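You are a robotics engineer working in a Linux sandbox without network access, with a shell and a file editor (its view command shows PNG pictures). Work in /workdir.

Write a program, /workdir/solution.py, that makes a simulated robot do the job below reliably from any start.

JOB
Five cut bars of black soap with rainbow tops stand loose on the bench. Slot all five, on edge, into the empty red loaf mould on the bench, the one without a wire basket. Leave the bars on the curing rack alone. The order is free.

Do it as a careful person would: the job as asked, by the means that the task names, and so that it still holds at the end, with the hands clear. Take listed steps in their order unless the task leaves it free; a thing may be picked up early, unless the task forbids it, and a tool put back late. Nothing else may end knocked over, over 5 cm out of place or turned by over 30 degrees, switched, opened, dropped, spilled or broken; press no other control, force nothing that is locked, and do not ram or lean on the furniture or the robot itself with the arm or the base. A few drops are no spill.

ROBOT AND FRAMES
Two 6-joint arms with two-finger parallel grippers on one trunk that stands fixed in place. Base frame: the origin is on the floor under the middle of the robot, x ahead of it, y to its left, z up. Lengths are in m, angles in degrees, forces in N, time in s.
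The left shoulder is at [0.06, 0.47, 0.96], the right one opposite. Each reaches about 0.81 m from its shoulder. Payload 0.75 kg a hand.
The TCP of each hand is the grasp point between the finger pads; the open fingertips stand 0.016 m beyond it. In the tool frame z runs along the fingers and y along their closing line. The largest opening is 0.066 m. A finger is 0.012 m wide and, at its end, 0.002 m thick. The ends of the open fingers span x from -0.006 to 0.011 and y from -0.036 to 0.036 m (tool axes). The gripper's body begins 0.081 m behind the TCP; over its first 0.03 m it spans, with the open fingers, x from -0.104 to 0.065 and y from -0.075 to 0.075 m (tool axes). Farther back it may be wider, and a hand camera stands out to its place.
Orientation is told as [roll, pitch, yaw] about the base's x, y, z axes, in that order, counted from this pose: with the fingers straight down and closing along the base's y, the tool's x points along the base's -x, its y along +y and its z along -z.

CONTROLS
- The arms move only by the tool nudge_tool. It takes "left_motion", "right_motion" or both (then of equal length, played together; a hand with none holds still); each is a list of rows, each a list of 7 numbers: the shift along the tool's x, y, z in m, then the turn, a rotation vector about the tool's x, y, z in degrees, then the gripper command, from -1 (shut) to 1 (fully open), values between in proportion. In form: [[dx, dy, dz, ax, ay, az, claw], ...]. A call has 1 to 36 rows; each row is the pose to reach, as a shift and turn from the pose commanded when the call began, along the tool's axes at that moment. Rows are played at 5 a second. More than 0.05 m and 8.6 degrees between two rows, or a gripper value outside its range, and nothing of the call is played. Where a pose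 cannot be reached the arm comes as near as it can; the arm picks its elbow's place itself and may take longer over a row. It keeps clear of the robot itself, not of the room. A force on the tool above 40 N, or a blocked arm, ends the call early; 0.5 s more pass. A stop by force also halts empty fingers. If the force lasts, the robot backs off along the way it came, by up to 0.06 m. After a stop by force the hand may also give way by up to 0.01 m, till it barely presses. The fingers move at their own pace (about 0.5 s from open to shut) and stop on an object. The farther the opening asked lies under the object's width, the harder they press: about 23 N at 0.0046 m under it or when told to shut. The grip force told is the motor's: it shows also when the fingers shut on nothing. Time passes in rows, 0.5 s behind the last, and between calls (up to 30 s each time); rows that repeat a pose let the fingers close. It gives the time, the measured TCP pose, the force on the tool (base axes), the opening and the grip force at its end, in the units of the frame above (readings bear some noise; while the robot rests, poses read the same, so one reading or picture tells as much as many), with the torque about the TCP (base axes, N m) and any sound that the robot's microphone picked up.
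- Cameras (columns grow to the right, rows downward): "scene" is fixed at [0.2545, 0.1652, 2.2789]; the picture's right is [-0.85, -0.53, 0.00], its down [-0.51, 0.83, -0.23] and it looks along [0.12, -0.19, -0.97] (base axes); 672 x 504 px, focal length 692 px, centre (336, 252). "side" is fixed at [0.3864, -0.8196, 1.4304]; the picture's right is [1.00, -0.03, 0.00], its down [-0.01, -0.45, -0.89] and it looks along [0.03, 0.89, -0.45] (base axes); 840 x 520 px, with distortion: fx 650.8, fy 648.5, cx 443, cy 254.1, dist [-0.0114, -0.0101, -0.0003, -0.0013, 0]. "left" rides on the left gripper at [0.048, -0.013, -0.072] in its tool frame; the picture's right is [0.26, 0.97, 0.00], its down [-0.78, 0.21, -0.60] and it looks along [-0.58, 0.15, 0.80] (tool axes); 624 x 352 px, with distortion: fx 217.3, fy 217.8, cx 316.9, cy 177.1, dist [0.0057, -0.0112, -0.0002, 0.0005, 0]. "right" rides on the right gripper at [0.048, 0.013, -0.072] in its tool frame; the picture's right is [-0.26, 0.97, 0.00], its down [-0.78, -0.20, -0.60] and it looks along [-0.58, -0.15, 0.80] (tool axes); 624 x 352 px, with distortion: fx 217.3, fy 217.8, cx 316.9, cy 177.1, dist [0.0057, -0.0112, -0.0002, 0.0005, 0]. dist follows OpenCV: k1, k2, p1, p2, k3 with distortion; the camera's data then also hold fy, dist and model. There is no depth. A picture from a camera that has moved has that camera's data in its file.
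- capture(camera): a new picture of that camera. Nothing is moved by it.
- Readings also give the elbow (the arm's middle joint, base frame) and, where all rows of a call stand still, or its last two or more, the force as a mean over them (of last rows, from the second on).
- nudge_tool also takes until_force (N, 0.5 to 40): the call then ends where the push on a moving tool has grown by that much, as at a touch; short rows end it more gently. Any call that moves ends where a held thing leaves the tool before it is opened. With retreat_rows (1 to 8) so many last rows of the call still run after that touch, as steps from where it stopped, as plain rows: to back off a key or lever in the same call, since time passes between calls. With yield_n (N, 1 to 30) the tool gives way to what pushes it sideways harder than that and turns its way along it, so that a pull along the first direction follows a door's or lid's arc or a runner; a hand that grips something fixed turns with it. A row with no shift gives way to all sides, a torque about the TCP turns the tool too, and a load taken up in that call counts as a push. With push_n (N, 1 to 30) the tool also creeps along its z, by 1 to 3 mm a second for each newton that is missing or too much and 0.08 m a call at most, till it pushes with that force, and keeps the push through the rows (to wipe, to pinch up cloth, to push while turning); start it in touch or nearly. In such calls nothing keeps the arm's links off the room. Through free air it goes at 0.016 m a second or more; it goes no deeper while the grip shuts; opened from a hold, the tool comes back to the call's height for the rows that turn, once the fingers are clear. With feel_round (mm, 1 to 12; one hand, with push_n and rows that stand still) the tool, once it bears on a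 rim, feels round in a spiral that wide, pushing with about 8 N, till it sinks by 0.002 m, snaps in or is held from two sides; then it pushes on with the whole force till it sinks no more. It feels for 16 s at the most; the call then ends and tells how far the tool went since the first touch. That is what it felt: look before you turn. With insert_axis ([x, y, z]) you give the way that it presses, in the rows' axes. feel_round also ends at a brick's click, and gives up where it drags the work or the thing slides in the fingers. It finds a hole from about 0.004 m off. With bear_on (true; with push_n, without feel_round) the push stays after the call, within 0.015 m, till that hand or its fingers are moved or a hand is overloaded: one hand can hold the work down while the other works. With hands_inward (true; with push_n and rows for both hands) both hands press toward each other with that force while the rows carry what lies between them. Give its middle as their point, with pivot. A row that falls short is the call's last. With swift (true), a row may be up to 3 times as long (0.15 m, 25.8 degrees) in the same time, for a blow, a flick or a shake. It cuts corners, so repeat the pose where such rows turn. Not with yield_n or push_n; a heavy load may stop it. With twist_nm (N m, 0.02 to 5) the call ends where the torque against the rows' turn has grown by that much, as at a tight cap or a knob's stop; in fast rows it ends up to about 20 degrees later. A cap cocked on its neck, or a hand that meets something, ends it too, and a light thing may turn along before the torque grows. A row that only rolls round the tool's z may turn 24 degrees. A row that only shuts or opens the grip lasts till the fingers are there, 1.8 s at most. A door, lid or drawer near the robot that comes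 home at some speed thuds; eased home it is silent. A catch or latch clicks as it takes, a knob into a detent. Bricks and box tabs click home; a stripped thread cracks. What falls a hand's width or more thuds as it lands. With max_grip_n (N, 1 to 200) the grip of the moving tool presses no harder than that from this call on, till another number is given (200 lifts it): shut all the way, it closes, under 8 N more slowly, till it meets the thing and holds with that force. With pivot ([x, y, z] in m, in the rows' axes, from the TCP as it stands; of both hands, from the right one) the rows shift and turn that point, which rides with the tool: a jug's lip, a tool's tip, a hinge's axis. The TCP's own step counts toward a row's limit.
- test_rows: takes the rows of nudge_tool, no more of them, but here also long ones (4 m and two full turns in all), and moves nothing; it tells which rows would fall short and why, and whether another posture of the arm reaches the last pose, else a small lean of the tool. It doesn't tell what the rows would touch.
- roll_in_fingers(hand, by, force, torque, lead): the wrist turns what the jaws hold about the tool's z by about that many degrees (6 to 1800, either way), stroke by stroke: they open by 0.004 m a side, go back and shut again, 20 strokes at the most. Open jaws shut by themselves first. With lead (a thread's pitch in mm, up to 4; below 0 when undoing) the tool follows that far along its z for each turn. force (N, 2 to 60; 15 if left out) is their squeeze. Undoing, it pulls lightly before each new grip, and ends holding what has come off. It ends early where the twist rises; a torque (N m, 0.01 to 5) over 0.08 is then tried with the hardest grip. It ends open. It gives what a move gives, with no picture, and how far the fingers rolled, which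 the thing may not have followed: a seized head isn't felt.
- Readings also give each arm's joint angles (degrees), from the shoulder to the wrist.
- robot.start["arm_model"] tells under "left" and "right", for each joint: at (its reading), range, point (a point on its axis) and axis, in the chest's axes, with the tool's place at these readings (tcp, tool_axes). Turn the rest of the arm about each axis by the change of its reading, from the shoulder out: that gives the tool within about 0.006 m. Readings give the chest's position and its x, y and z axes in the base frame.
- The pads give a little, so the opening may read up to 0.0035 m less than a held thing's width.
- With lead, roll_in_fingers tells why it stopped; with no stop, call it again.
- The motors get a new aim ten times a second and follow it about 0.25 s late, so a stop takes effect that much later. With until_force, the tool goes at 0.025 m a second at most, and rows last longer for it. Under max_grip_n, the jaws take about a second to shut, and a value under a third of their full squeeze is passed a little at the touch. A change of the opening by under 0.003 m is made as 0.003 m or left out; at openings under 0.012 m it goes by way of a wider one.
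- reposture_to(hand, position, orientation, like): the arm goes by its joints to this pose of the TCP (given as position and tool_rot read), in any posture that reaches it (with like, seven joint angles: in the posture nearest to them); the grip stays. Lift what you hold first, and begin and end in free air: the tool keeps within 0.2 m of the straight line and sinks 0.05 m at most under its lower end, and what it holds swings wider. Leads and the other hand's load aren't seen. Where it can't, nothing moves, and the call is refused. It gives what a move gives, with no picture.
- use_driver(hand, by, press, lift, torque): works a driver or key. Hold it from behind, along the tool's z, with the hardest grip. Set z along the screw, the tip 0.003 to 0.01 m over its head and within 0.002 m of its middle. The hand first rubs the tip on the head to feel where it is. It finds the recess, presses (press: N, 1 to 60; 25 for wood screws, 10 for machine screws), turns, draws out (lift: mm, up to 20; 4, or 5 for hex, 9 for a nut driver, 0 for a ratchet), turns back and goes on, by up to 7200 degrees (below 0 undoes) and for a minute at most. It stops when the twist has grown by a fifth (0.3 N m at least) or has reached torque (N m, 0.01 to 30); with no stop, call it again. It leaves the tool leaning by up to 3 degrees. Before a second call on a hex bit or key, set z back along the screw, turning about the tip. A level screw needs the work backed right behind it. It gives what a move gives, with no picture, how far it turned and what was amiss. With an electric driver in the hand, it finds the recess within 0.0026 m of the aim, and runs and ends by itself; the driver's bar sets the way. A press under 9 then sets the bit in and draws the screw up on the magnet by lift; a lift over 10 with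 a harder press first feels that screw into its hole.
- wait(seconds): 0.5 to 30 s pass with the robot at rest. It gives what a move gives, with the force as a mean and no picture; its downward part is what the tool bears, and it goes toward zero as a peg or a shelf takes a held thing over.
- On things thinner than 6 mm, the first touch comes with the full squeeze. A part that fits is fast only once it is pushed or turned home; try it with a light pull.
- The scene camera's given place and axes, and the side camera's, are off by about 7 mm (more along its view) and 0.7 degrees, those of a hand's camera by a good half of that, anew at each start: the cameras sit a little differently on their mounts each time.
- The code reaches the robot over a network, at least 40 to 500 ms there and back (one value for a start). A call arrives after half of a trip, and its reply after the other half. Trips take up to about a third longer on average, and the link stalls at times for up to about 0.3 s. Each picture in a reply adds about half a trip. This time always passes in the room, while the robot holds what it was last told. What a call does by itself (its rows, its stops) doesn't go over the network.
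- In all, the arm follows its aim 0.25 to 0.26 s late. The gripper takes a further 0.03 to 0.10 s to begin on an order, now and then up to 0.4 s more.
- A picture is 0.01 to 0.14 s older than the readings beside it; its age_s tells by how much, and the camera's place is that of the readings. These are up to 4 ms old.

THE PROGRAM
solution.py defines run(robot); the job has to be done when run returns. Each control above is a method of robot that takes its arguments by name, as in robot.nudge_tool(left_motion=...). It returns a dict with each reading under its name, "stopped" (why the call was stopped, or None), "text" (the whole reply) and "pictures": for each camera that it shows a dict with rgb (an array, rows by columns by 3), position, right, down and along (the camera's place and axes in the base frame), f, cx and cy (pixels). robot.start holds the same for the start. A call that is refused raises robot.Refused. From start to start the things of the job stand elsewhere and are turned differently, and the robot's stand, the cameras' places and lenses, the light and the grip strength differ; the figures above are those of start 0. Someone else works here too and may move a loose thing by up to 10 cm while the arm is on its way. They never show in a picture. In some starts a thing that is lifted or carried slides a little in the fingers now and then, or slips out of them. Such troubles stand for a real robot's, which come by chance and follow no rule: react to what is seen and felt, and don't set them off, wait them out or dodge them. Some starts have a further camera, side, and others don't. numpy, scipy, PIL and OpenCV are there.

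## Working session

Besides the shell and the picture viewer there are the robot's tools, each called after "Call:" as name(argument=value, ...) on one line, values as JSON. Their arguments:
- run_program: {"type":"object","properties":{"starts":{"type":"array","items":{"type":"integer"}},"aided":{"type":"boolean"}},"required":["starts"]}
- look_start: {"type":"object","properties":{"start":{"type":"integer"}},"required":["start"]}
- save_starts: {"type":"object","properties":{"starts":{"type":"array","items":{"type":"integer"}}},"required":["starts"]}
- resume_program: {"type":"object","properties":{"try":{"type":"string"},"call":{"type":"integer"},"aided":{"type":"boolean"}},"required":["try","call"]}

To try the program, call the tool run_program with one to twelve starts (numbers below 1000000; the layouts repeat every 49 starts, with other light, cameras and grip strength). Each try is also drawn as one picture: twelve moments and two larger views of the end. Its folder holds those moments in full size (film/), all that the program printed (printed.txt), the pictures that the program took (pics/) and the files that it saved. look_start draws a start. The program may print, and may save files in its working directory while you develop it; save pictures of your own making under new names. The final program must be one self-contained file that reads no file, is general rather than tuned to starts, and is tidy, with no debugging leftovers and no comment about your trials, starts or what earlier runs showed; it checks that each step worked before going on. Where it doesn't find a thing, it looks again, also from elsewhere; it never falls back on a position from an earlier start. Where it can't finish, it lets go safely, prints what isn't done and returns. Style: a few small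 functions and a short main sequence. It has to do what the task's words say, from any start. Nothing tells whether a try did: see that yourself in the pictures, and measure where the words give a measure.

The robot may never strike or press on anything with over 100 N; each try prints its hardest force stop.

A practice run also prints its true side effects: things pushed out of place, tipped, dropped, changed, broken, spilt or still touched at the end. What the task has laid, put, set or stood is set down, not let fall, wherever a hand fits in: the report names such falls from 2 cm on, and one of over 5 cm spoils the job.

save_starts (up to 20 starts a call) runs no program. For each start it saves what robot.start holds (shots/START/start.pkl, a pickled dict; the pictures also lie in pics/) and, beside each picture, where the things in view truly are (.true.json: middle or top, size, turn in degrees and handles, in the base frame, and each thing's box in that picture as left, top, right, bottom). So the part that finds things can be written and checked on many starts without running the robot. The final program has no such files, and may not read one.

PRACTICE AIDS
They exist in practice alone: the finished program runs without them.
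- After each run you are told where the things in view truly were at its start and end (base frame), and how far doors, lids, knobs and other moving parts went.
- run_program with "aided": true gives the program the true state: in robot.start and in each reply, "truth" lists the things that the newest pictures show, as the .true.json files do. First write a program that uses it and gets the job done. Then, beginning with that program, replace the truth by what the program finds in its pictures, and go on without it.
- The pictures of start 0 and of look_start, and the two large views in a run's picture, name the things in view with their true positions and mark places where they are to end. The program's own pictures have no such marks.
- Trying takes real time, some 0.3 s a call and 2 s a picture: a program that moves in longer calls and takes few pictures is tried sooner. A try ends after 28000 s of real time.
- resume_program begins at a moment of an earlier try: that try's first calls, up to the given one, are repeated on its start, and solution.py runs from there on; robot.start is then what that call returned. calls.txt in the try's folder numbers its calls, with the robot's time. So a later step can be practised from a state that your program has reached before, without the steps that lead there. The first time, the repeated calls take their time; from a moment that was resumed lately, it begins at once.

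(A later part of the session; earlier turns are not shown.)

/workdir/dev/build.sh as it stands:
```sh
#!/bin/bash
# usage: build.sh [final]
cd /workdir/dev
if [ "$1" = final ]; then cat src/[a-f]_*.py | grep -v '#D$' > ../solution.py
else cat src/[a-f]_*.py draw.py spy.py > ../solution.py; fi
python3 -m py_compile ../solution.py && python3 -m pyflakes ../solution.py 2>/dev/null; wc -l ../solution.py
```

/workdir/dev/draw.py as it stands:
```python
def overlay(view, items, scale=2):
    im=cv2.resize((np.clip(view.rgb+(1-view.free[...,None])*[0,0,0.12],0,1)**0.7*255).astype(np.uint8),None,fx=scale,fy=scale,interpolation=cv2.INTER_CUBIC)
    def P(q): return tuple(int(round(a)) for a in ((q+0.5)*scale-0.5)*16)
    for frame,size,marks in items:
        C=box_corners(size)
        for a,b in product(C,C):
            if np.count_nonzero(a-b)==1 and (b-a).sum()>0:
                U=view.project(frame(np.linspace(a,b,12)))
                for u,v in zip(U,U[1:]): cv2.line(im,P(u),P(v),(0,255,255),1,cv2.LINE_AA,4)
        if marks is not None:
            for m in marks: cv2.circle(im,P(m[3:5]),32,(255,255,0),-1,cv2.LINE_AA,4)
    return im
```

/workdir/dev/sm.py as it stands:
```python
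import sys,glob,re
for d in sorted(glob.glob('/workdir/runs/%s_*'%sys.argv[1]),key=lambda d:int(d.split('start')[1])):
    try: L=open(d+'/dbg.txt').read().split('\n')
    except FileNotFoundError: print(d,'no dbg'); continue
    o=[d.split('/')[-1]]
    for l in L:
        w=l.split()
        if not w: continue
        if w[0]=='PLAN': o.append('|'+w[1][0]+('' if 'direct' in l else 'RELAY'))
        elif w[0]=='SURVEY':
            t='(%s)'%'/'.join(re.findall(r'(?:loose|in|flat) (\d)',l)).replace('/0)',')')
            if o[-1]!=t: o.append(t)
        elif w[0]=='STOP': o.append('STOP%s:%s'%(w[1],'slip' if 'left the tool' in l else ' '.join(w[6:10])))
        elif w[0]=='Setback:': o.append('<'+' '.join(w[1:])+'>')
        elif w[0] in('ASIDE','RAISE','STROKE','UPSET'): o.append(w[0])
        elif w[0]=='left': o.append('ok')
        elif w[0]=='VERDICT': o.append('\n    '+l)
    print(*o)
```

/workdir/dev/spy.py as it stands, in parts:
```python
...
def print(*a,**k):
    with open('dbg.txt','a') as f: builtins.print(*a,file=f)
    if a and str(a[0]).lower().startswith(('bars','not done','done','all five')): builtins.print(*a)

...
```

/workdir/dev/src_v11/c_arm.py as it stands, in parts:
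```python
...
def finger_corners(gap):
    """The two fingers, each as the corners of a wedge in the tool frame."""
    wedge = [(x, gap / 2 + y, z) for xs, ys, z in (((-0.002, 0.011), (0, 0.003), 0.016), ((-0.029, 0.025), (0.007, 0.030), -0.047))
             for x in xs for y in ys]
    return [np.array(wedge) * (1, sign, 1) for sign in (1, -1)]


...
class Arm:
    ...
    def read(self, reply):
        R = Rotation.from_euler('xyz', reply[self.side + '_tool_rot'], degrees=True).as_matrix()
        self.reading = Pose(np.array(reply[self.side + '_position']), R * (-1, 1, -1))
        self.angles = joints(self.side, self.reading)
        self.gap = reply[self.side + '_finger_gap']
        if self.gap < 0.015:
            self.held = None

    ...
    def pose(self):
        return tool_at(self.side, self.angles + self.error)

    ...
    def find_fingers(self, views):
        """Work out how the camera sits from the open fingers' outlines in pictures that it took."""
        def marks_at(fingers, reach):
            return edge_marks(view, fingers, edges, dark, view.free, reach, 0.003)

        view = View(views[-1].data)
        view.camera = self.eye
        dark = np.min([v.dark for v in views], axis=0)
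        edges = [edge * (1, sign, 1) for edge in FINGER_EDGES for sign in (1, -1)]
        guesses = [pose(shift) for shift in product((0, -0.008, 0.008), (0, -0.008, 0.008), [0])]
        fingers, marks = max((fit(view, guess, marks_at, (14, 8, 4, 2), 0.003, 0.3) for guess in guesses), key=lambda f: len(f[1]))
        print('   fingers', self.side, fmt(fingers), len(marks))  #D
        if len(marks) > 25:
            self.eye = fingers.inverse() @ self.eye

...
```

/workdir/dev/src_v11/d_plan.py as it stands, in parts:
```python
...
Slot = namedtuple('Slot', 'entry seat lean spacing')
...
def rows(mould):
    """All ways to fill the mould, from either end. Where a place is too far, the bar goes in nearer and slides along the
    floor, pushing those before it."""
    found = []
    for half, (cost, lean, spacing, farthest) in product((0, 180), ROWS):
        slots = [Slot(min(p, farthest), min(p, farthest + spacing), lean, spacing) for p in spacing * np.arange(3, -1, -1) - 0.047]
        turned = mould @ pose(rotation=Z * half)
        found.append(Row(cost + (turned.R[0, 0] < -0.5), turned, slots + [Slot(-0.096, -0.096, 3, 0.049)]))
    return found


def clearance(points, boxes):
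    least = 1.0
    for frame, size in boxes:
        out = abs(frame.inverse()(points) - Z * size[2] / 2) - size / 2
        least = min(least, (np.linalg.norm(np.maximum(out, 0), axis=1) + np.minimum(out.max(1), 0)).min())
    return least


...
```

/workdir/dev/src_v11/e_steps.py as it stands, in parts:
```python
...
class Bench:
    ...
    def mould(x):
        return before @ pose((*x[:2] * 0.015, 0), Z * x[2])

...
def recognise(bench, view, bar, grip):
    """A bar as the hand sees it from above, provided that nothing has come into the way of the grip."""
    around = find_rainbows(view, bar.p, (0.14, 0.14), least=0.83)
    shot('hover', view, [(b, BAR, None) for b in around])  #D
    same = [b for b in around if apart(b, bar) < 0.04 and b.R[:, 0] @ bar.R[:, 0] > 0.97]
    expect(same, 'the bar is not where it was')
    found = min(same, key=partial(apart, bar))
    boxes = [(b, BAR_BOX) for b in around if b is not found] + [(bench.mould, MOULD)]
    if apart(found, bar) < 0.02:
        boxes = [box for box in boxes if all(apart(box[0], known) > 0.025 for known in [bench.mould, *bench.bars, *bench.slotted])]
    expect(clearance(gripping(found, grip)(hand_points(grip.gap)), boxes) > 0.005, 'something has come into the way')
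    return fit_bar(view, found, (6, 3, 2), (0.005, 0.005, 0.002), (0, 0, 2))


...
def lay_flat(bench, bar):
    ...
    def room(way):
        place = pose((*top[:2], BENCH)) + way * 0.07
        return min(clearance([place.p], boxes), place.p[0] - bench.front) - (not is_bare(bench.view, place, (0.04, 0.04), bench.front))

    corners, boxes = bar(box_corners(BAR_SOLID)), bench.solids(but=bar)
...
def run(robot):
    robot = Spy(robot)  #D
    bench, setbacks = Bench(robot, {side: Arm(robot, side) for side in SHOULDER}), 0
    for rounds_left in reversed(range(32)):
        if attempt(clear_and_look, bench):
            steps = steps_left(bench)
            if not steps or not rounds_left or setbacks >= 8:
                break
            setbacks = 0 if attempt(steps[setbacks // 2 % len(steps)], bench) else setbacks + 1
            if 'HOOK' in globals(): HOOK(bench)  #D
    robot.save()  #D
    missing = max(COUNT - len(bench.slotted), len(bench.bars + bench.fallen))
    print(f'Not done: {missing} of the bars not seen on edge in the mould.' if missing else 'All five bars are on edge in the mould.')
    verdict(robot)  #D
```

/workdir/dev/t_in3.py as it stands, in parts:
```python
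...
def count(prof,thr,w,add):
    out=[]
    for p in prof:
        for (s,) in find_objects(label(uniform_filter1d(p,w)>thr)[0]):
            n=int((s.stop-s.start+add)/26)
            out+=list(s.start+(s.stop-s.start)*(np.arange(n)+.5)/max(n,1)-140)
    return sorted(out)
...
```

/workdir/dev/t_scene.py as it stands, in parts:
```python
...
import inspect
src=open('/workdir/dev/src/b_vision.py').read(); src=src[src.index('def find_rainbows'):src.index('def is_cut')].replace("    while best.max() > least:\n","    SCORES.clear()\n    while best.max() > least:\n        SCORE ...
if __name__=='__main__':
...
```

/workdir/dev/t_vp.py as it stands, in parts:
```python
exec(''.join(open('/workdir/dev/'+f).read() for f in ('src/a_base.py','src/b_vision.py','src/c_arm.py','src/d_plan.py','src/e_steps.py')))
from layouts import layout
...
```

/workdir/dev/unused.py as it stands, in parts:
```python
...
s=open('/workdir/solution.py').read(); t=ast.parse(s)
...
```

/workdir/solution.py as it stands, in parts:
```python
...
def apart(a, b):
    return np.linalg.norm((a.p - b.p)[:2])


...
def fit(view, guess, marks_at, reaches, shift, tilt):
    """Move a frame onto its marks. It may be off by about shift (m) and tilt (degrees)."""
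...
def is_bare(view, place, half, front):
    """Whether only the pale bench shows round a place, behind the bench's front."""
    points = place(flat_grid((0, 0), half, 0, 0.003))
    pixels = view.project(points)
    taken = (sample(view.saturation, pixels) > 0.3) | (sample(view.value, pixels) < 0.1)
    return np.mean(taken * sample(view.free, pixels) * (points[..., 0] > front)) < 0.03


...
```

```bash
cd /workdir; python3 - <<'E'
def sub(f,a,b):
    p='dev/src/'+f; s=open(p).read(); assert s.count(a)==1,(f,a,s.count(a)); open(p,'w').write(s.replace(a,b))
sub('c_arm.py','''    wedge = [(x, gap / 2 + y, z) for xs, ys, z in (((-0.002, 0.011), (0, 0.003), 0.016), ((-0.029, 0.025), (0.007, 0.030), -0.047))
             for x in xs for y in ys]
''','''    tip, root = ((-0.002, 0.011), (0, 0.003), 0.016), ((-0.029, 0.025), (0.007, 0.030), -0.047)
    wedge = [(x, gap / 2 + y, z) for xs, ys, z in (tip, root) for x in xs for y in ys]
''')
sub('c_arm.py','''        fingers, marks = max((fit(view, guess, marks_at, (14, 8, 4, 2), 0.003, 0.3) for guess in guesses), key=lambda f: len(f[1]))
''','''        fits = [fit(view, guess, marks_at, (14, 8, 4, 2), 0.003, 0.3) for guess in guesses]
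        fingers, marks = max(fits, key=lambda f: len(f[1]))
''')
sub('d_plan.py','''        slots = [Slot(min(p, farthest), min(p, farthest + spacing), lean, spacing) for p in spacing * np.arange(3, -1, -1) - 0.047]
''','''        places = spacing * np.arange(3, -1, -1) - 0.047
        slots = [Slot(min(place, farthest), min(place, farthest + spacing), lean, spacing) for place in places]
''')
sub('e_steps.py','''        boxes = [box for box in boxes if all(apart(box[0], known) > 0.025 for known in [bench.mould, *bench.bars, *bench.slotted])]
''','''        allowed_for = [bench.mould, *bench.bars, *bench.slotted]
        boxes = [(frame, size) for frame, size in boxes if all(apart(frame, known) > 0.025 for known in allowed_for)]
''')
sub('e_steps.py','''        return min(clearance([place.p], boxes), place.p[0] - bench.front) - (not is_bare(bench.view, place, (0.04, 0.04), bench.front))
''','''        taken = not is_bare(bench.view, place, (0.04, 0.04), bench.front)
        return min(clearance([place.p], boxes), place.p[0] - bench.front) - taken
''')
sub('e_steps.py','''    print(f'Not done: {missing} of the bars not seen on edge in the mould.' if missing else 'All five bars are on edge in the mould.')
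''','''    print(f'Not done: {missing} of the bars not seen on edge in the mould.' if missing
          else 'All five bars are on edge in the mould.')
''')
E
dev/build.sh final; python3 dev/unused.py; awk 'length>130' solution.py; python3 -c "
import solution as s; print(s.finger_corners(0.03)[0].shape, s.rows(s.pose((0.4,0,0.9)))[0].slots)"; md5sum solution.py
```

```text
1260 ../solution.py
unused def run
undefined set()
lines >135: []
(8, 3) [Slot(entry=np.float64(0.09400000000000001), seat=np.float64(0.09400000000000001), lean=6, spacing=0.047), Slot(entry=np.float64(0.047), seat=np.float64(0.047), lean=6, spacing=0.047), Slot(entry=np.float64(0.0), seat=np.float64(0.0), lean=6, spacing=0.047), Slot(entry=np.float64(-0.047), seat=np.float64(-0.047), lean=6, spacing=0.047), Slot(entry=-0.096, seat=-0.096, lean=3, spacing=0.049)]
d7bf84816da9db02ce5f33a0b2b8f2f4  solution.py
```

Call:
run_program(starts=[1001,1005,1009,1013,1017,1021,1025,1029,1033,1037,1041,1045])

```text
start 1001: the program ran to its end; ended at 500 s after 200 calls; force stops 0; side effects: none; picture: runs/049_start1001/film.png
truly, at the start (base frame, m): bar of rainbow soap middle [0.25, 0.245, 0.936], turned -68.0 degrees; spare mould top [0.385, -0.05, 0.906], turned 0.0 degrees; bar of rainbow soap middle [0.368, -0.303, 0.936], turned -172.0 degrees; bar of rainbow soap middle [0.411, 0.031, 0.936], turned -5.0 degrees; bar of rainbow soap middle [0.341, -0.204, 0.936], turned 76.0 degrees; bar of rainbow soap middle [0.533, -0.15, 0.936], turned -174.0 degrees; empty loaf mould middle [0.385, -0.05, 0.947], turned 0.0 degrees; pink spatula spoon middle [0.562, 0.208, 0.904], turned -47.0 degrees; kitchen scale tare button middle [0.574, 0.32, 0.919], slid to -0.0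 (shut 0.0, open 0.002); cup of green batter middle [0.67, -0.375, 0.95], turned -80.0 degrees
truly, at the end (base frame, m): bar of rainbow soap middle [0.291, -0.053, 0.942], turned 88.0 degrees; spare mould top [0.386, -0.057, 0.906], turned -2.0 degrees; bar of rainbow soap middle [0.387, -0.057, 0.942], turned -92.0 degrees; bar of rainbow soap middle [0.342, -0.055, 0.942], turned -92.0 degrees; bar of rainbow soap middle [0.435, -0.059, 0.942], turned 88.0 degrees; bar of rainbow soap middle [0.479, -0.061, 0.942], turned -92.0 degrees; soap trimming middle [0.373, -0.874, 0.906], turned -18.0 degrees; soap trimming middle [0.403, -0.831, 0.904], turned -65.0 degrees; batch card middle [0.305, 0.945, 0.9], turned 0.0 degrees; lid middle [0.3, -1.055, 1.106], turned -110.0 degrees; soap trimming middle [0.401, -0.917, 0.904], turned 29.0 degrees; washing-up liquid middle [0.3, -1.055, 1.006], turned -110.0 degrees; soap trimming middle [0.368, -0.963, 0.905], turned 76.0 degrees; rubber stamp middle [0.44, 0.945, 0.939], turned -90.0 degrees; stick blender middle [0.57, 0.66, 1.07], turned -90.0 degrees; sponge middle [0.555, -0.79, 0.916]
truly, parts that move: kitchen scale tare button slides from 0 (shut) to 2 (open) mm: -0 at the start, -0 to -0 on the way, -0 at the end; dial turns from 0 (shut) to 355 (open) degrees: 0 at the start, 0 to 0 on the way, 0 at the end; microwave door turns from 0 (shut) to 100 (open) degrees: 0 at the start, 0 to 0 on the way, 0 at the end
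All five bars are on edge in the mould.

start 1005: the program ran to its end; ended at 477 s after 204 calls; force stops 0; side effects: none; picture: runs/049_start1005/film.png
truly, at the start (base frame, m): bar of rainbow soap middle [0.368, 0.162, 0.936], turned 34.0 degrees; spare mould top [0.464, -0.034, 0.906], turned -176.0 degrees; bar of rainbow soap middle [0.378, -0.349, 0.936], turned 179.0 degrees; bar of rainbow soap middle [0.5, 0.088, 0.936], turned -175.0 degrees; bar of rainbow soap middle [0.504, -0.3, 0.936], turned -8.0 degrees; bar of rainbow soap middle [0.582, -0.198, 0.936], turned -116.0 degrees; empty loaf mould middle [0.464, -0.034, 0.947], turned -176.0 degrees; pink spatula spoon middle [0.612, 0.208, 0.904], turned -47.0 degrees; cup of green batter middle [0.72, -0.375, 0.95], turned -80.0 degrees
truly, at the end (base frame, m): bar of rainbow soap middle [0.481, -0.034, 0.942], turned 94.0 degrees; bar of rainbow soap middle [0.507, -0.032, 0.942], turned -86.0 degrees; bar of rainbow soap middle [0.366, -0.043, 0.942], turned 94.0 degrees; bar of rainbow soap middle [0.455, -0.036, 0.942], turned 94.0 degrees; bar of rainbow soap middle [0.416, -0.039, 0.942], turned -85.0 degrees; soap trimming middle [0.423, -0.874, 0.906], turned -18.0 degrees; soap trimming middle [0.453, -0.831, 0.904], turned -65.0 degrees; washing-up liquid middle [0.35, -1.055, 1.006], turned -110.0 degrees; soap trimming middle [0.451, -0.917, 0.904], turned 29.0 degrees; soap trimming middle [0.418, -0.963, 0.905], turned 76.0 degrees
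truly, parts that move: dial turns from 0 (shut) to 355 (open) degrees: 0 at the start, 0 to 0 on the way, 0 at the end; top left drawer unit drawer slides from 0 (shut) to 475 (open) mm: 0 at the start, 0 to 0 on the way, 0 at the end; kitchen scale tare button slides from 0 (shut) to 2 (open) mm: -0 at the start, -0 to -0 on the way, -0 at the end; microwave door turns from 0 (shut) to 100 (open) degrees: 0 at the start, 0 to 0 on the way, 0 at the end
All five bars are on edge in the mould.

start 1009: the program ran to its end; ended at 378 s after 190 calls; force stops 0; side effects: none; picture: runs/049_start1009/film.png
truly, at the start (base frame, m): bar of rainbow soap middle [0.321, 0.292, 0.936], turned 130.0 degrees; spare mould top [0.428, 0.052, 0.906], turned -166.0 degrees; bar of rainbow soap middle [0.269, -0.123, 0.936], turned 134.0 degrees; bar of rainbow soap middle [0.409, 0.203, 0.936], turned -64.0 degrees; bar of rainbow soap middle [0.384, -0.28, 0.936], turned -102.0 degrees; bar of rainbow soap middle [0.484, -0.182, 0.936], turned -66.0 degrees; empty loaf mould middle [0.428, 0.052, 0.947], turned -166.0 degrees; pink spatula spoon middle [0.562, 0.258, 0.904], turned -47.0 degrees; kitchen scale tare button middle [0.574, 0.37, 0.919], slid to -0.0 (shut 0.0, open 0.002)
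truly, at the end (base frame, m): bar of rainbow soap middle [0.475, 0.065, 0.942], turned 105.0 degrees; bar of rainbow soap middle [0.519, 0.077, 0.942], turned 105.0 degrees; bar of rainbow soap middle [0.429, 0.053, 0.942], turned -75.0 degrees; bar of rainbow soap middle [0.335, 0.028, 0.942], turned -75.0 degrees; bar of rainbow soap middle [0.383, 0.041, 0.942], turned -75.0 degrees; batch card middle [0.305, 0.995, 0.9], turned 0.0 degrees; key of the stick blender middle [0.545, 0.71, 1.208], slid to -0.0 (shut 0.0, open 0.003); stick blender middle [0.57, 0.71, 1.07], turned -90.0 degrees; rubber stamp middle [0.44, 0.995, 0.939], turned -90.0 degrees
truly, parts that move: kitchen scale tare button slides from 0 (shut) to 2 (open) mm: -0 at the start, -0 to -0 on the way, -0 at the end; key of the stick blender slides from 0 (shut) to 3 (open) mm: -0 at the start, -0 to -0 on the way, -0 at the end; dial turns from 0 (shut) to 355 (open) degrees: 0 at the start, 0 to 0 on the way, 0 at the end; microwave door turns from 0 (shut) to 100 (open) degrees: 0 at the start, 0 to 0 on the way, 0 at the end; hot plate stir dial turns from 0 (shut) to 180 (open) degrees: 0 at the start, 0 to 0 on the way, 0 at the end; trigger of the thermometer slides from 0 (shut) to 5 (open) mm: -0 at the start, -0 to -0 on the way, -0 at the end
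All five bars are on edge in the mould.

start 1013: the program ran to its end; ended at 423 s after 192 calls; force stops 0; side effects: none; picture: runs/049_start1013/film.png
truly, at the start (base frame, m): bar of rainbow soap middle [0.344, 0.277, 0.936], turned -51.0 degrees; spare mould top [0.386, -0.044, 0.906], turned -179.0 degrees; bar of rainbow soap middle [0.258, -0.18, 0.936], turned -142.0 degrees; bar of rainbow soap middle [0.461, 0.112, 0.936], turned 115.0 degrees; bar of rainbow soap middle [0.354, -0.279, 0.936], turned -111.0 degrees; bar of rainbow soap middle [0.469, -0.186, 0.936], turned 147.0 degrees; empty loaf mould middle [0.386, -0.044, 0.947], turned -179.0 degrees; pink spatula spoon middle [0.562, 0.258, 0.904], turned -47.0 degrees; cup of green batter middle [0.67, -0.325, 0.95], turned -80.0 degrees
truly, at the end (base frame, m): bar of rainbow soap middle [0.341, -0.045, 0.942], turned 89.0 degrees; spare mould top [0.386, -0.046, 0.906], turned 179.0 degrees; bar of rainbow soap middle [0.463, -0.047, 0.942], turned -91.0 degrees; bar of rainbow soap middle [0.292, -0.046, 0.942], turned 90.0 degrees; bar of rainbow soap middle [0.422, -0.046, 0.942], turned -91.0 degrees; bar of rainbow soap middle [0.383, -0.046, 0.942], turned -91.0 degrees; key of the stick blender middle [0.545, 0.71, 1.208], slid to -0.0 (shut 0.0, open 0.003); stick blender middle [0.57, 0.71, 1.07], turned -90.0 degrees; rubber stamp middle [0.44, 0.995, 0.939], turned -90.0 degrees
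truly, parts that move: key of the stick blender slides from 0 (shut) to 3 (open) mm: -0 at the start, -0 to -0 on the way, -0 at the end; dial turns from 0 (shut) to 355 (open) degrees: 0 at the start, 0 to 0 on the way, 0 at the end; kitchen scale tare button slides from 0 (shut) to 2 (open) mm: -0 at the start, -0 to -0 on the way, -0 at the end; microwave door turns from 0 (shut) to 100 (open) degrees: 0 at the start, 0 to 0 on the way, 0 at the end; top left drawer unit drawer slides from 0 (shut) to 475 (open) mm: 0 at the start, 0 to 0 on the way, 0 at the end; hot plate stir dial turns from 0 (shut) to 180 (open) degrees: 0 at the start, 0 to 0 on the way, 0 at the end; trigger of the thermometer slides from 0 (shut) to 5 (open) mm: -0 at the start, -0 to -0 on the way, -0 at the end
All five bars are on edge in the mould.

start 1017: the program ran to its end; ended at 484 s after 202 calls; force stops 0; side effects: none; picture: runs/049_start1017/film.png
truly, at the start (base frame, m): bar of rainbow soap middle [0.411, 0.236, 0.936], turned -143.0 degrees; spare mould top [0.35, 0.052, 0.906], turned -177.0 degrees; bar of rainbow soap middle [0.356, -0.176, 0.936], turned 46.0 degrees; bar of rainbow soap middle [0.353, 0.338, 0.936], turned -31.0 degrees; bar of rainbow soap middle [0.349, -0.093, 0.936], turned -178.0 degrees; bar of rainbow soap middle [0.523, -0.056, 0.936], turned -161.0 degrees; empty loaf mould middle [0.35, 0.052, 0.947], turned -177.0 degrees; pink spatula spoon middle [0.562, 0.358, 0.904], turned -47.0 degrees; kitchen scale tare button middle [0.574, 0.47, 0.919], slid to -0.0 (shut 0.0, open 0.002)
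truly, at the end (base frame, m): bar of rainbow soap middle [0.445, 0.06, 0.942], turned 94.0 degrees; bar of rainbow soap middle [0.255, 0.046, 0.942], turned -86.0 degrees; bar of rainbow soap middle [0.398, 0.056, 0.942], turned 94.0 degrees; bar of rainbow soap middle [0.351, 0.053, 0.942], turned -86.0 degrees; bar of rainbow soap middle [0.305, 0.049, 0.942], turned -86.0 degrees; lid middle [0.3, -0.905, 1.106], turned -110.0 degrees; washing-up liquid middle [0.3, -0.905, 1.006], turned -110.0 degrees; soap trimming middle [0.373, -0.724, 0.906], turned -18.0 degrees; soap trimming middle [0.368, -0.813, 0.905], turned 76.0 degrees; soap trimming middle [0.401, -0.767, 0.904], turned 29.0 degrees; soap trimming middle [0.403, -0.681, 0.904], turned -65.0 degrees
truly, parts that move: kitchen scale tare button slides from 0 (shut) to 2 (open) mm: -0 at the start, -0 to -0 on the way, -0 at the end; microwave door turns from 0 (shut) to 100 (open) degrees: 0 at the start, 0 to 0 on the way, 0 at the end; top left drawer unit drawer slides from 0 (shut) to 475 (open) mm: 0 at the start, 0 to 0 on the way, 0 at the end
All five bars are on edge in the mould.

start 1021: the program ran to its end; ended at 786 s after 394 calls; force stops 4, the hardest at 53 N; side effects: none; picture: runs/049_start1021/film.png
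truly, at the start (base frame, m): bar of rainbow soap middle [0.423, 0.043, 0.936], turned -158.0 degrees; spare mould top [0.435, -0.05, 0.906], turned 0.0 degrees; bar of rainbow soap middle [0.379, -0.144, 0.936], turned 20.0 degrees; bar of rainbow soap middle [0.408, 0.165, 0.936], turned 50.0 degrees; bar of rainbow soap middle [0.428, -0.319, 0.936], turned 106.0 degrees; bar of rainbow soap middle [0.549, -0.221, 0.936], turned -34.0 degrees; empty loaf mould middle [0.435, -0.05, 0.947], turned 0.0 degrees; pink spatula spoon middle [0.612, 0.208, 0.904], turned -47.0 degrees
truly, at the end (base frame, m): bar of rainbow soap middle [0.432, 0.033, 0.936], turned -165.0 degrees; bar of rainbow soap middle [0.525, -0.047, 0.942], turned 89.0 degrees; bar of rainbow soap middle [0.442, -0.045, 0.942], turned 89.0 degrees; bar of rainbow soap middle [0.479, -0.045, 0.942], turned -92.0 degrees; bar of rainbow soap middle [0.409, -0.044, 0.942], turned -91.0 degrees; soap trimming middle [0.423, -0.874, 0.906], turned -18.0 degrees; lid middle [0.35, -1.055, 1.106], turned -110.0 degrees; soap trimming middle [0.453, -0.831, 0.904], turned -65.0 degrees; washing-up liquid middle [0.35, -1.055, 1.006], turned -110.0 degrees; soap trimming middle [0.451, -0.917, 0.904], turned 29.0 degrees; soap trimming middle [0.418, -0.963, 0.905], turned 76.0 degrees
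truly, parts that move: top left drawer unit drawer slides from 0 (shut) to 475 (open) mm: 0 at the start, 0 to 0 on the way, 0 at the end; kitchen scale tare button slides from 0 (shut) to 2 (open) mm: -0 at the start, -0 to -0 on the way, -0 at the end; dial turns from 0 (shut) to 355 (open) degrees: 0 at the start, 0 to 0 on the way, 0 at the end; top right drawer unit drawer slides from 0 (shut) to 475 (open) mm: 0 at the start, 0 to 0 on the way, 0 at the end; microwave door turns from 0 (shut) to 100 (open) degrees: 0 at the start, 0 to 0 on the way, 0 at the end
Setback: the bar has jammed between the walls
Setback: the bar does not go down to the floor
Setback: the bar does not go down to the floor
Setback: the bar has caught on the rim
Setback: the slot is out of reach with this grip
Setback: the slot is out of reach with this grip
Setback: the fingers did not shut on the bar
Setback: the fingers do not get down round the bar
Setback: the fingers do not get down round the bar
Setback: the fingers did not shut on the bar
Setback: the fingers do not get down round the bar
Setback: the fingers did not shut on the bar
Setback: the fingers find no room round the bar
Setback: the fingers find no room round the bar
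Setback: the fingers find no room round the bar
Setback: the fingers find no room round the bar
Not done: 1 of the bars not seen on edge in the mould.

start 1025: the program ran to its end; ended at 509 s after 232 calls; force stops 0; side effects: none; picture: runs/049_start1025/film.png
truly, at the start (base frame, m): bar of rainbow soap middle [0.263, 0.252, 0.936], turned -158.0 degrees; spare mould top [0.417, -0.024, 0.906], turned -7.0 degrees; bar of rainbow soap middle [0.306, -0.173, 0.936], turned -105.0 degrees; bar of rainbow soap middle [0.428, 0.188, 0.936], turned 124.0 degrees; bar of rainbow soap middle [0.41, -0.127, 0.936], turned -175.0 degrees; bar of rainbow soap middle [0.492, -0.209, 0.936], turned -38.0 degrees; empty loaf mould middle [0.417, -0.024, 0.947], turned -7.0 degrees; pink spatula spoon middle [0.562, 0.208, 0.904], turned -47.0 degrees; kitchen scale tare button middle [0.574, 0.32, 0.919], slid to -0.0 (shut 0.0, open 0.002)
truly, at the end (base frame, m): bar of rainbow soap middle [0.322, -0.013, 0.942], turned 82.0 degrees; spare mould top [0.417, -0.025, 0.906], turned -8.0 degrees; bar of rainbow soap middle [0.48, -0.034, 0.942], turned -98.0 degrees; bar of rainbow soap middle [0.371, -0.019, 0.942], turned 82.0 degrees; bar of rainbow soap middle [0.408, -0.024, 0.942], turned -98.0 degrees; bar of rainbow soap middle [0.441, -0.029, 0.942], turned 82.0 degrees; batch card middle [0.305, 0.945, 0.9], turned 0.0 degrees; rubber stamp middle [0.44, 0.945, 0.939], turned -90.0 degrees; key of the stick blender middle [0.545, 0.66, 1.208], slid to -0.0 (shut 0.0, open 0.003); stick blender middle [0.57, 0.66, 1.07], turned -90.0 degrees
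truly, parts that move: kitchen scale tare button slides from 0 (shut) to 2 (open) mm: -0 at the start, -0 to -0 on the way, -0 at the end; key of the stick blender slides from 0 (shut) to 3 (open) mm: -0 at the start, -0 to -0 on the way, -0 at the end; dial turns from 0 (shut) to 355 (open) degrees: 0 at the start, 0 to 0 on the way, 0 at the end; microwave door turns from 0 (shut) to 100 (open) degrees: 0 at the start, 0 to 0 on the way, 0 at the end; trigger of the thermometer slides from 0 (shut) to 5 (open) mm: -0 at the start, -0 to -0 on the way, -0 at the end; hot plate stir dial turns from 0 (shut) to 180 (open) degrees: 0 at the start, 0 to 0 on the way, 0 at the end
Setback: the bar has caught on the rim
Setback: the slot is out of reach with this grip
Setback: the slot is out of reach with this grip
All five bars are on edge in the mould.

start 1029: the program ran to its end; ended at 391 s after 196 calls; force stops 0; side effects: none; picture: runs/049_start1029/film.png
truly, at the start (base frame, m): bar of rainbow soap middle [0.428, 0.269, 0.936], turned 47.0 degrees; spare mould top [0.499, -0.043, 0.906], turned -177.0 degrees; bar of rainbow soap middle [0.425, -0.18, 0.936], turned -57.0 degrees; bar of rainbow soap middle [0.432, 0.138, 0.936], turned 50.0 degrees; bar of rainbow soap middle [0.441, -0.327, 0.936], turned -154.0 degrees; bar of rainbow soap middle [0.578, -0.286, 0.936], turned 17.0 degrees; empty loaf mould middle [0.499, -0.043, 0.947], turned -177.0 degrees
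truly, at the end (base frame, m): bar of rainbow soap middle [0.406, -0.052, 0.942], turned 94.0 degrees; bar of rainbow soap middle [0.541, -0.044, 0.942], turned -86.0 degrees; bar of rainbow soap middle [0.454, -0.049, 0.942], turned 94.0 degrees; bar of rainbow soap middle [0.515, -0.045, 0.942], turned 94.0 degrees; bar of rainbow soap middle [0.489, -0.046, 0.942], turned 94.0 degrees; batch card middle [0.455, 0.945, 0.9], turned 0.0 degrees
truly, parts that move: key of the stick blender slides from 0 (shut) to 3 (open) mm: -0 at the start, -0 to -0 on the way, -0 at the end; kitchen scale tare button slides from 0 (shut) to 2 (open) mm: -0 at the start, -0 to -0 on the way, -0 at the end; dial turns from 0 (shut) to 355 (open) degrees: 0 at the start, 0 to 0 on the way, 0 at the end; top left drawer unit drawer slides from 0 (shut) to 475 (open) mm: 0 at the start, 0 to 0 on the way, 0 at the end
All five bars are on edge in the mould.

start 1033: the program ran to its end; ended at 362 s after 186 calls; force stops 0; side effects: none; picture: runs/049_start1033/film.png
truly, at the start (base frame, m): bar of rainbow soap middle [0.247, 0.268, 0.936], turned 127.0 degrees; spare mould top [0.414, 0.039, 0.906], turned 0.0 degrees; bar of rainbow soap middle [0.364, -0.122, 0.936], turned -107.0 degrees; bar of rainbow soap middle [0.386, 0.184, 0.936], turned 130.0 degrees; bar of rainbow soap middle [0.281, -0.291, 0.936], turned 98.0 degrees; bar of rainbow soap middle [0.518, -0.129, 0.936], turned 53.0 degrees; empty loaf mould middle [0.414, 0.039, 0.947], turned 0.0 degrees; pink spatula spoon middle [0.562, 0.258, 0.904], turned -47.0 degrees
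truly, at the end (base frame, m): bar of rainbow soap middle [0.449, 0.039, 0.942], turned -90.0 degrees; spare mould top [0.414, 0.039, 0.906], turned 0.0 degrees; bar of rainbow soap middle [0.407, 0.039, 0.942], turned -90.0 degrees; bar of rainbow soap middle [0.493, 0.04, 0.942], turned 90.0 degrees; bar of rainbow soap middle [0.37, 0.039, 0.942], turned -90.0 degrees; bar of rainbow soap middle [0.322, 0.039, 0.942], turned 91.0 degrees; batch card middle [0.305, 0.995, 0.9], turned 0.0 degrees; stick blender middle [0.57, 0.71, 1.07], turned -90.0 degrees; rubber stamp middle [0.44, 0.995, 0.939], turned -90.0 degrees
truly, parts that move: kitchen scale tare button slides from 0 (shut) to 2 (open) mm: -0 at the start, -0 to -0 on the way, -0 at the end; microwave door turns from 0 (shut) to 100 (open) degrees: 0 at the start, 0 to 0 on the way, 0 at the end; key of the stick blender slides from 0 (shut) to 3 (open) mm: -0 at the start, -0 to -0 on the way, -0 at the end; dial turns from 0 (shut) to 355 (open) degrees: 0 at the start, 0 to 0 on the way, 0 at the end
All five bars are on edge in the mould.

start 1037: the program ran to its end; ended at 435 s after 190 calls; force stops 0; side effects: none; picture: runs/049_start1037/film.png
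truly, at the start (base frame, m): bar of rainbow soap middle [0.317, 0.227, 0.936], turned 100.0 degrees; spare mould top [0.445, 0.039, 0.906], turned 6.0 degrees; bar of rainbow soap middle [0.302, -0.135, 0.936], turned 85.0 degrees; bar of rainbow soap middle [0.385, 0.255, 0.936], turned 91.0 degrees; bar of rainbow soap middle [0.319, -0.268, 0.936], turned -104.0 degrees; bar of rainbow soap middle [0.55, -0.201, 0.936], turned -31.0 degrees; empty loaf mould middle [0.445, 0.039, 0.947], turned 6.0 degrees; pink spatula spoon middle [0.562, 0.258, 0.904], turned -47.0 degrees
truly, at the end (base frame, m): bar of rainbow soap middle [0.463, 0.04, 0.942], turned 96.0 degrees; bar of rainbow soap middle [0.353, 0.028, 0.942], turned 96.0 degrees; bar of rainbow soap middle [0.489, 0.042, 0.942], turned 96.0 degrees; bar of rainbow soap middle [0.401, 0.033, 0.942], turned -84.0 degrees; bar of rainbow soap middle [0.438, 0.037, 0.942], turned 96.0 degrees; soap trimming middle [0.373, -0.824, 0.906], turned -18.0 degrees; washing-up liquid middle [0.3, -1.005, 1.006], turned -110.0 degrees; soap trimming middle [0.403, -0.781, 0.904], turned -65.0 degrees; soap trimming middle [0.401, -0.867, 0.904], turned 29.0 degrees; batch card middle [0.305, 0.995, 0.9], turned 0.0 degrees; stick blender middle [0.57, 0.71, 1.07], turned -90.0 degrees; rubber stamp middle [0.44, 0.995, 0.939], turned -90.0 degrees; sponge middle [0.555, -0.74, 0.916]
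truly, parts that move: kitchen scale tare button slides from 0 (shut) to 2 (open) mm: -0 at the start, -0 to -0 on the way, -0 at the end; top right drawer unit drawer slides from 0 (shut) to 475 (open) mm: 0 at the start, 0 to 0 on the way, 0 at the end; microwave door turns from 0 (shut) to 100 (open) degrees: 0 at the start, 0 to 0 on the way, 0 at the end; key of the stick blender slides from 0 (shut) to 3 (open) mm: -0 at the start, -0 to -0 on the way, -0 at the end; dial turns from 0 (shut) to 355 (open) degrees: 0 at the start, 0 to 0 on the way, 0 at the end
All five bars are on edge in the mould.

start 1041: the program ran to its end; ended at 680 s after 321 calls; force stops 0; side effects: none; picture: runs/049_start1041/film.png
truly, at the start (base frame, m): bar of rainbow soap middle [0.313, 0.348, 0.936], turned -4.0 degrees; spare mould top [0.4, 0.061, 0.906], turned -4.0 degrees; bar of rainbow soap middle [0.337, -0.084, 0.936], turned 167.0 degrees; bar of rainbow soap middle [0.271, 0.264, 0.936], turned -52.0 degrees; bar of rainbow soap middle [0.349, -0.266, 0.936], turned 64.0 degrees; bar of rainbow soap middle [0.464, -0.06, 0.936], turned 55.0 degrees; empty loaf mould middle [0.4, 0.061, 0.947], turned -4.0 degrees; pink spatula spoon middle [0.562, 0.308, 0.904], turned -47.0 degrees
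truly, at the end (base frame, m): bar of rainbow soap middle [0.494, 0.055, 0.942], turned 88.0 degrees; spare mould top [0.4, 0.059, 0.906], turned -2.0 degrees; bar of rainbow soap middle [0.4, 0.059, 0.942], turned -92.0 degrees; bar of rainbow soap middle [0.449, 0.057, 0.942], turned 88.0 degrees; bar of rainbow soap middle [0.354, 0.061, 0.942], turned 88.0 degrees; bar of rainbow soap middle [0.307, 0.063, 0.942], turned -92.0 degrees; soap trimming middle [0.373, -0.774, 0.906], turned -18.0 degrees; soap trimming middle [0.403, -0.731, 0.904], turned -65.0 degrees; batch card middle [0.305, 1.045, 0.9], turned 0.0 degrees; key of the stick blender middle [0.545, 0.76, 1.208], slid to -0.0 (shut 0.0, open 0.003); stick blender middle [0.57, 0.76, 1.07], turned -90.0 degrees; sponge middle [0.555, -0.69, 0.916]; rubber stamp middle [0.44, 1.045, 0.939], turned -90.0 degrees
truly, parts that move: key of the stick blender slides from 0 (shut) to 3 (open) mm: -0 at the start, -0 to -0 on the way, -0 at the end; dial turns from 0 (shut) to 355 (open) degrees: 0 at the start, 0 to 0 on the way, 0 at the end; kitchen scale tare button slides from 0 (shut) to 2 (open) mm: -0 at the start, -0 to -0 on the way, -0 at the end; microwave door turns from 0 (shut) to 100 (open) degrees: 0 at the start, 0 to 0 on the way, 0 at the end; top left drawer unit drawer slides from 0 (shut) to 475 (open) mm: 0 at the start, 0 to 0 on the way, 0 at the end
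Setback: the bar has slipped out
Setback: the bar has slipped out
Setback: the bar has slipped out
All five bars are on edge in the mould.

start 1045: the program ran to its end; ended at 466 s after 219 calls; force stops 0; side effects: none; picture: runs/049_start1045/film.png
truly, at the start (base frame, m): bar of rainbow soap middle [0.291, 0.206, 0.936], turned 155.0 degrees; spare mould top [0.341, 0.054, 0.906], turned -179.0 degrees; bar of rainbow soap middle [0.3, -0.205, 0.936], turned 87.0 degrees; bar of rainbow soap middle [0.4, 0.195, 0.936], turned 161.0 degrees; bar of rainbow soap middle [0.386, -0.184, 0.936], turned 162.0 degrees; bar of rainbow soap middle [0.446, -0.076, 0.936], turned -133.0 degrees; empty loaf mould middle [0.341, 0.054, 0.947], turned -179.0 degrees; pink spatula spoon middle [0.562, 0.358, 0.904], turned -47.0 degrees
truly, at the end (base frame, m): bar of rainbow soap middle [0.435, 0.058, 0.942], turned 92.0 degrees; bar of rainbow soap middle [0.246, 0.051, 0.942], turned -88.0 degrees; bar of rainbow soap middle [0.391, 0.056, 0.942], turned 92.0 degrees; bar of rainbow soap middle [0.342, 0.054, 0.942], turned -88.0 degrees; bar of rainbow soap middle [0.284, 0.052, 0.942], turned -88.0 degrees; lid middle [0.3, -0.905, 1.106], turned -110.0 degrees; washing-up liquid middle [0.3, -0.905, 1.006], turned -110.0 degrees; soap trimming middle [0.373, -0.724, 0.906], turned -18.0 degrees; soap trimming middle [0.368, -0.813, 0.905], turned 76.0 degrees; soap trimming middle [0.401, -0.767, 0.904], turned 29.0 degrees; soap trimming middle [0.403, -0.681, 0.904], turned -65.0 degrees
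truly, parts that move: top left drawer unit drawer slides from 0 (shut) to 475 (open) mm: 0 at the start, 0 to 0 on the way, 0 at the end; microwave door turns from 0 (shut) to 100 (open) degrees: 0 at the start, 0 to 0 on the way, 0 at the end; kitchen scale tare button slides from 0 (shut) to 2 (open) mm: -0 at the start, -0 to -0 on the way, -0 at the end; dial turns from 0 (shut) to 355 (open) degrees: 0 at the start, 0 to 0 on the way, 0 at the end
Setback: the bar has jammed between the walls
All five bars are on edge in the mould.
```

View /workdir/runs/049_start1021/film.png

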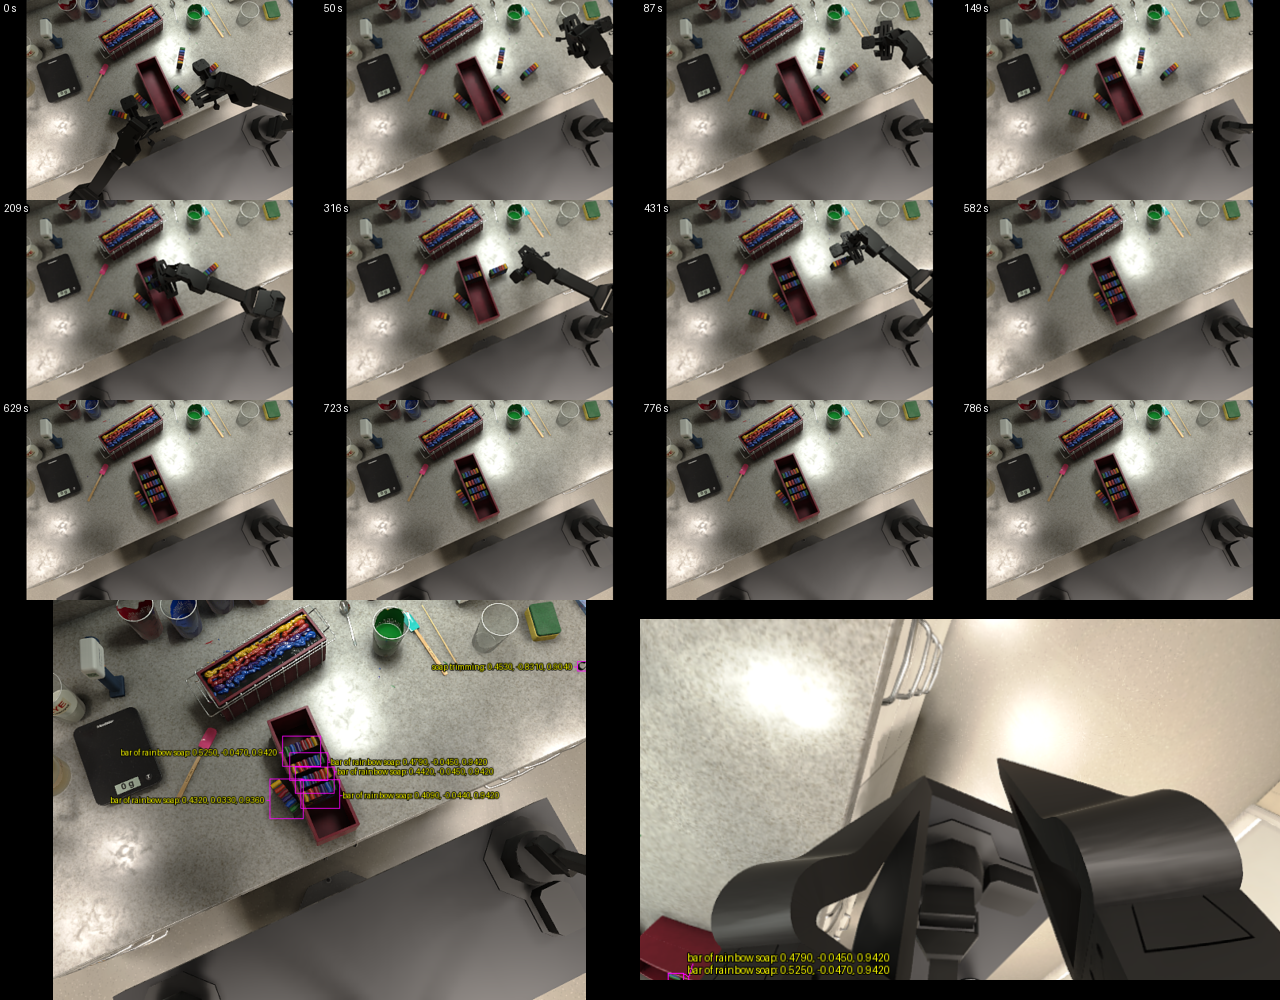

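```bash
cd /workdir; cp solution.py dev/final_049.py; dev/build.sh; ls runs | grep -E "start(41|90|139|188)$"; python3 dev/sm.py 045 | grep -A1 139 | cut -c1-700; cat runs/049_start1021/printed.txt | tail -3; grep -i "stop" runs/049_start1021/calls.txt | cut -c1-200 | head
```

```text
1364 ../solution.py
045_start139
045_start139 (5/0/0) |r ok (4/1/0) |r ok (3/2/0) |r ok (2/3/0) |l ok (1/4/0) |l ok (0/5/0) 
    VERDICT in-11/0/0 in-43/0/0 in-97/0/0 in26/0/0 in63/0/0 mould moved [ 1. -1.] 0.0
Setback: the fingers find no room round the bar
Setback: the fingers find no room round the bar
Not done: 1 of the bars not seen on edge in the mould.
```

Call:
run_program(starts=[1021,1025,1045], aided=true)

```text
start 1021: the program ran to its end; ended at 480 s after 224 calls; force stops 0; side effects: none; picture: runs/050_start1021/film.png
truly, at the start (base frame, m): bar of rainbow soap middle [0.423, 0.043, 0.936], turned -158.0 degrees; spare mould top [0.435, -0.05, 0.906], turned 0.0 degrees; bar of rainbow soap middle [0.379, -0.144, 0.936], turned 20.0 degrees; bar of rainbow soap middle [0.408, 0.165, 0.936], turned 50.0 degrees; bar of rainbow soap middle [0.428, -0.319, 0.936], turned 106.0 degrees; bar of rainbow soap middle [0.549, -0.221, 0.936], turned -34.0 degrees; empty loaf mould middle [0.435, -0.05, 0.947], turned 0.0 degrees; pink spatula spoon middle [0.612, 0.208, 0.904], turned -47.0 degrees
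truly, at the end (base frame, m): bar of rainbow soap middle [0.34, -0.051, 0.942], turned -90.0 degrees; spare mould top [0.436, -0.05, 0.906], turned 1.0 degrees; bar of rainbow soap middle [0.499, -0.05, 0.942], turned 91.0 degrees; bar of rainbow soap middle [0.391, -0.051, 0.942], turned 91.0 degrees; bar of rainbow soap middle [0.427, -0.05, 0.942], turned -89.0 degrees; bar of rainbow soap middle [0.463, -0.05, 0.942], turned 91.0 degrees; lid middle [0.35, -1.055, 1.106], turned -110.0 degrees; soap trimming middle [0.423, -0.874, 0.906], turned -18.0 degrees; soap trimming middle [0.453, -0.831, 0.904], turned -65.0 degrees; washing-up liquid middle [0.35, -1.055, 1.006], turned -110.0 degrees; soap trimming middle [0.451, -0.917, 0.904], turned 29.0 degrees; soap trimming middle [0.418, -0.963, 0.905], turned 76.0 degrees
truly, parts that move: top left drawer unit drawer slides from 0 (shut) to 475 (open) mm: 0 at the start, 0 to 0 on the way, 0 at the end; kitchen scale tare button slides from 0 (shut) to 2 (open) mm: -0 at the start, -0 to -0 on the way, -0 at the end; dial turns from 0 (shut) to 355 (open) degrees: 0 at the start, 0 to 0 on the way, 0 at the end; top right drawer unit drawer slides from 0 (shut) to 475 (open) mm: 0 at the start, 0 to 0 on the way, 0 at the end; microwave door turns from 0 (shut) to 100 (open) degrees: 0 at the start, 0 to 0 on the way, 0 at the end
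All five bars are on edge in the mould.

start 1025: the program ran to its end; ended at 422 s after 194 calls; force stops 0; side effects: none; picture: runs/050_start1025/film.png
truly, at the start (base frame, m): bar of rainbow soap middle [0.263, 0.252, 0.936], turned -158.0 degrees; spare mould top [0.417, -0.024, 0.906], turned -7.0 degrees; bar of rainbow soap middle [0.306, -0.173, 0.936], turned -105.0 degrees; bar of rainbow soap middle [0.428, 0.188, 0.936], turned 124.0 degrees; bar of rainbow soap middle [0.41, -0.127, 0.936], turned -175.0 degrees; bar of rainbow soap middle [0.492, -0.209, 0.936], turned -38.0 degrees; empty loaf mould middle [0.417, -0.024, 0.947], turned -7.0 degrees; pink spatula spoon middle [0.562, 0.208, 0.904], turned -47.0 degrees; kitchen scale tare button middle [0.574, 0.32, 0.919], slid to -0.0 (shut 0.0, open 0.002)
truly, at the end (base frame, m): bar of rainbow soap middle [0.323, -0.013, 0.942], turned 82.0 degrees; spare mould top [0.417, -0.026, 0.906], turned -8.0 degrees; bar of rainbow soap middle [0.481, -0.034, 0.942], turned -98.0 degrees; bar of rainbow soap middle [0.371, -0.02, 0.942], turned 82.0 degrees; bar of rainbow soap middle [0.443, -0.029, 0.942], turned -98.0 degrees; bar of rainbow soap middle [0.407, -0.024, 0.942], turned 82.0 degrees; batch card middle [0.305, 0.945, 0.9], turned 0.0 degrees; rubber stamp middle [0.44, 0.945, 0.939], turned -90.0 degrees; key of the stick blender middle [0.545, 0.66, 1.208], slid to -0.0 (shut 0.0, open 0.003); stick blender middle [0.57, 0.66, 1.07], turned -90.0 degrees
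truly, parts that move: kitchen scale tare button slides from 0 (shut) to 2 (open) mm: -0 at the start, -0 to -0 on the way, -0 at the end; key of the stick blender slides from 0 (shut) to 3 (open) mm: -0 at the start, -0 to -0 on the way, -0 at the end; dial turns from 0 (shut) to 355 (open) degrees: 0 at the start, 0 to 0 on the way, 0 at the end; microwave door turns from 0 (shut) to 100 (open) degrees: 0 at the start, 0 to 0 on the way, 0 at the end; trigger of the thermometer slides from 0 (shut) to 5 (open) mm: -0 at the start, -0 to -0 on the way, -0 at the end; hot plate stir dial turns from 0 (shut) to 180 (open) degrees: 0 at the start, 0 to 0 on the way, 0 at the end
All five bars are on edge in the mould.

start 1045: the program ran to its end; ended at 479 s after 223 calls; force stops 0; side effects: none; picture: runs/050_start1045/film.png
truly, at the start (base frame, m): bar of rainbow soap middle [0.291, 0.206, 0.936], turned 155.0 degrees; spare mould top [0.341, 0.054, 0.906], turned -179.0 degrees; bar of rainbow soap middle [0.3, -0.205, 0.936], turned 87.0 degrees; bar of rainbow soap middle [0.4, 0.195, 0.936], turned 161.0 degrees; bar of rainbow soap middle [0.386, -0.184, 0.936], turned 162.0 degrees; bar of rainbow soap middle [0.446, -0.076, 0.936], turned -133.0 degrees; empty loaf mould middle [0.341, 0.054, 0.947], turned -179.0 degrees; pink spatula spoon middle [0.562, 0.358, 0.904], turned -47.0 degrees
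truly, at the end (base frame, m): bar of rainbow soap middle [0.435, 0.057, 0.942], turned 92.0 degrees; bar of rainbow soap middle [0.249, 0.051, 0.942], turned -88.0 degrees; bar of rainbow soap middle [0.384, 0.056, 0.942], turned 92.0 degrees; bar of rainbow soap middle [0.34, 0.054, 0.942], turned -88.0 degrees; bar of rainbow soap middle [0.297, 0.053, 0.942], turned -88.0 degrees; lid middle [0.3, -0.905, 1.106], turned -110.0 degrees; washing-up liquid middle [0.3, -0.905, 1.006], turned -110.0 degrees; soap trimming middle [0.373, -0.724, 0.906], turned -18.0 degrees; soap trimming middle [0.368, -0.813, 0.905], turned 76.0 degrees; soap trimming middle [0.401, -0.767, 0.904], turned 29.0 degrees; soap trimming middle [0.403, -0.681, 0.904], turned -65.0 degrees
truly, parts that move: top left drawer unit drawer slides from 0 (shut) to 475 (open) mm: 0 at the start, 0 to 0 on the way, 0 at the end; microwave door turns from 0 (shut) to 100 (open) degrees: 0 at the start, 0 to 0 on the way, 0 at the end; kitchen scale tare button slides from 0 (shut) to 2 (open) mm: -0 at the start, -0 to -0 on the way, -0 at the end; dial turns from 0 (shut) to 355 (open) degrees: 0 at the start, 0 to 0 on the way, 0 at the end
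All five bars are on edge in the mould.
```

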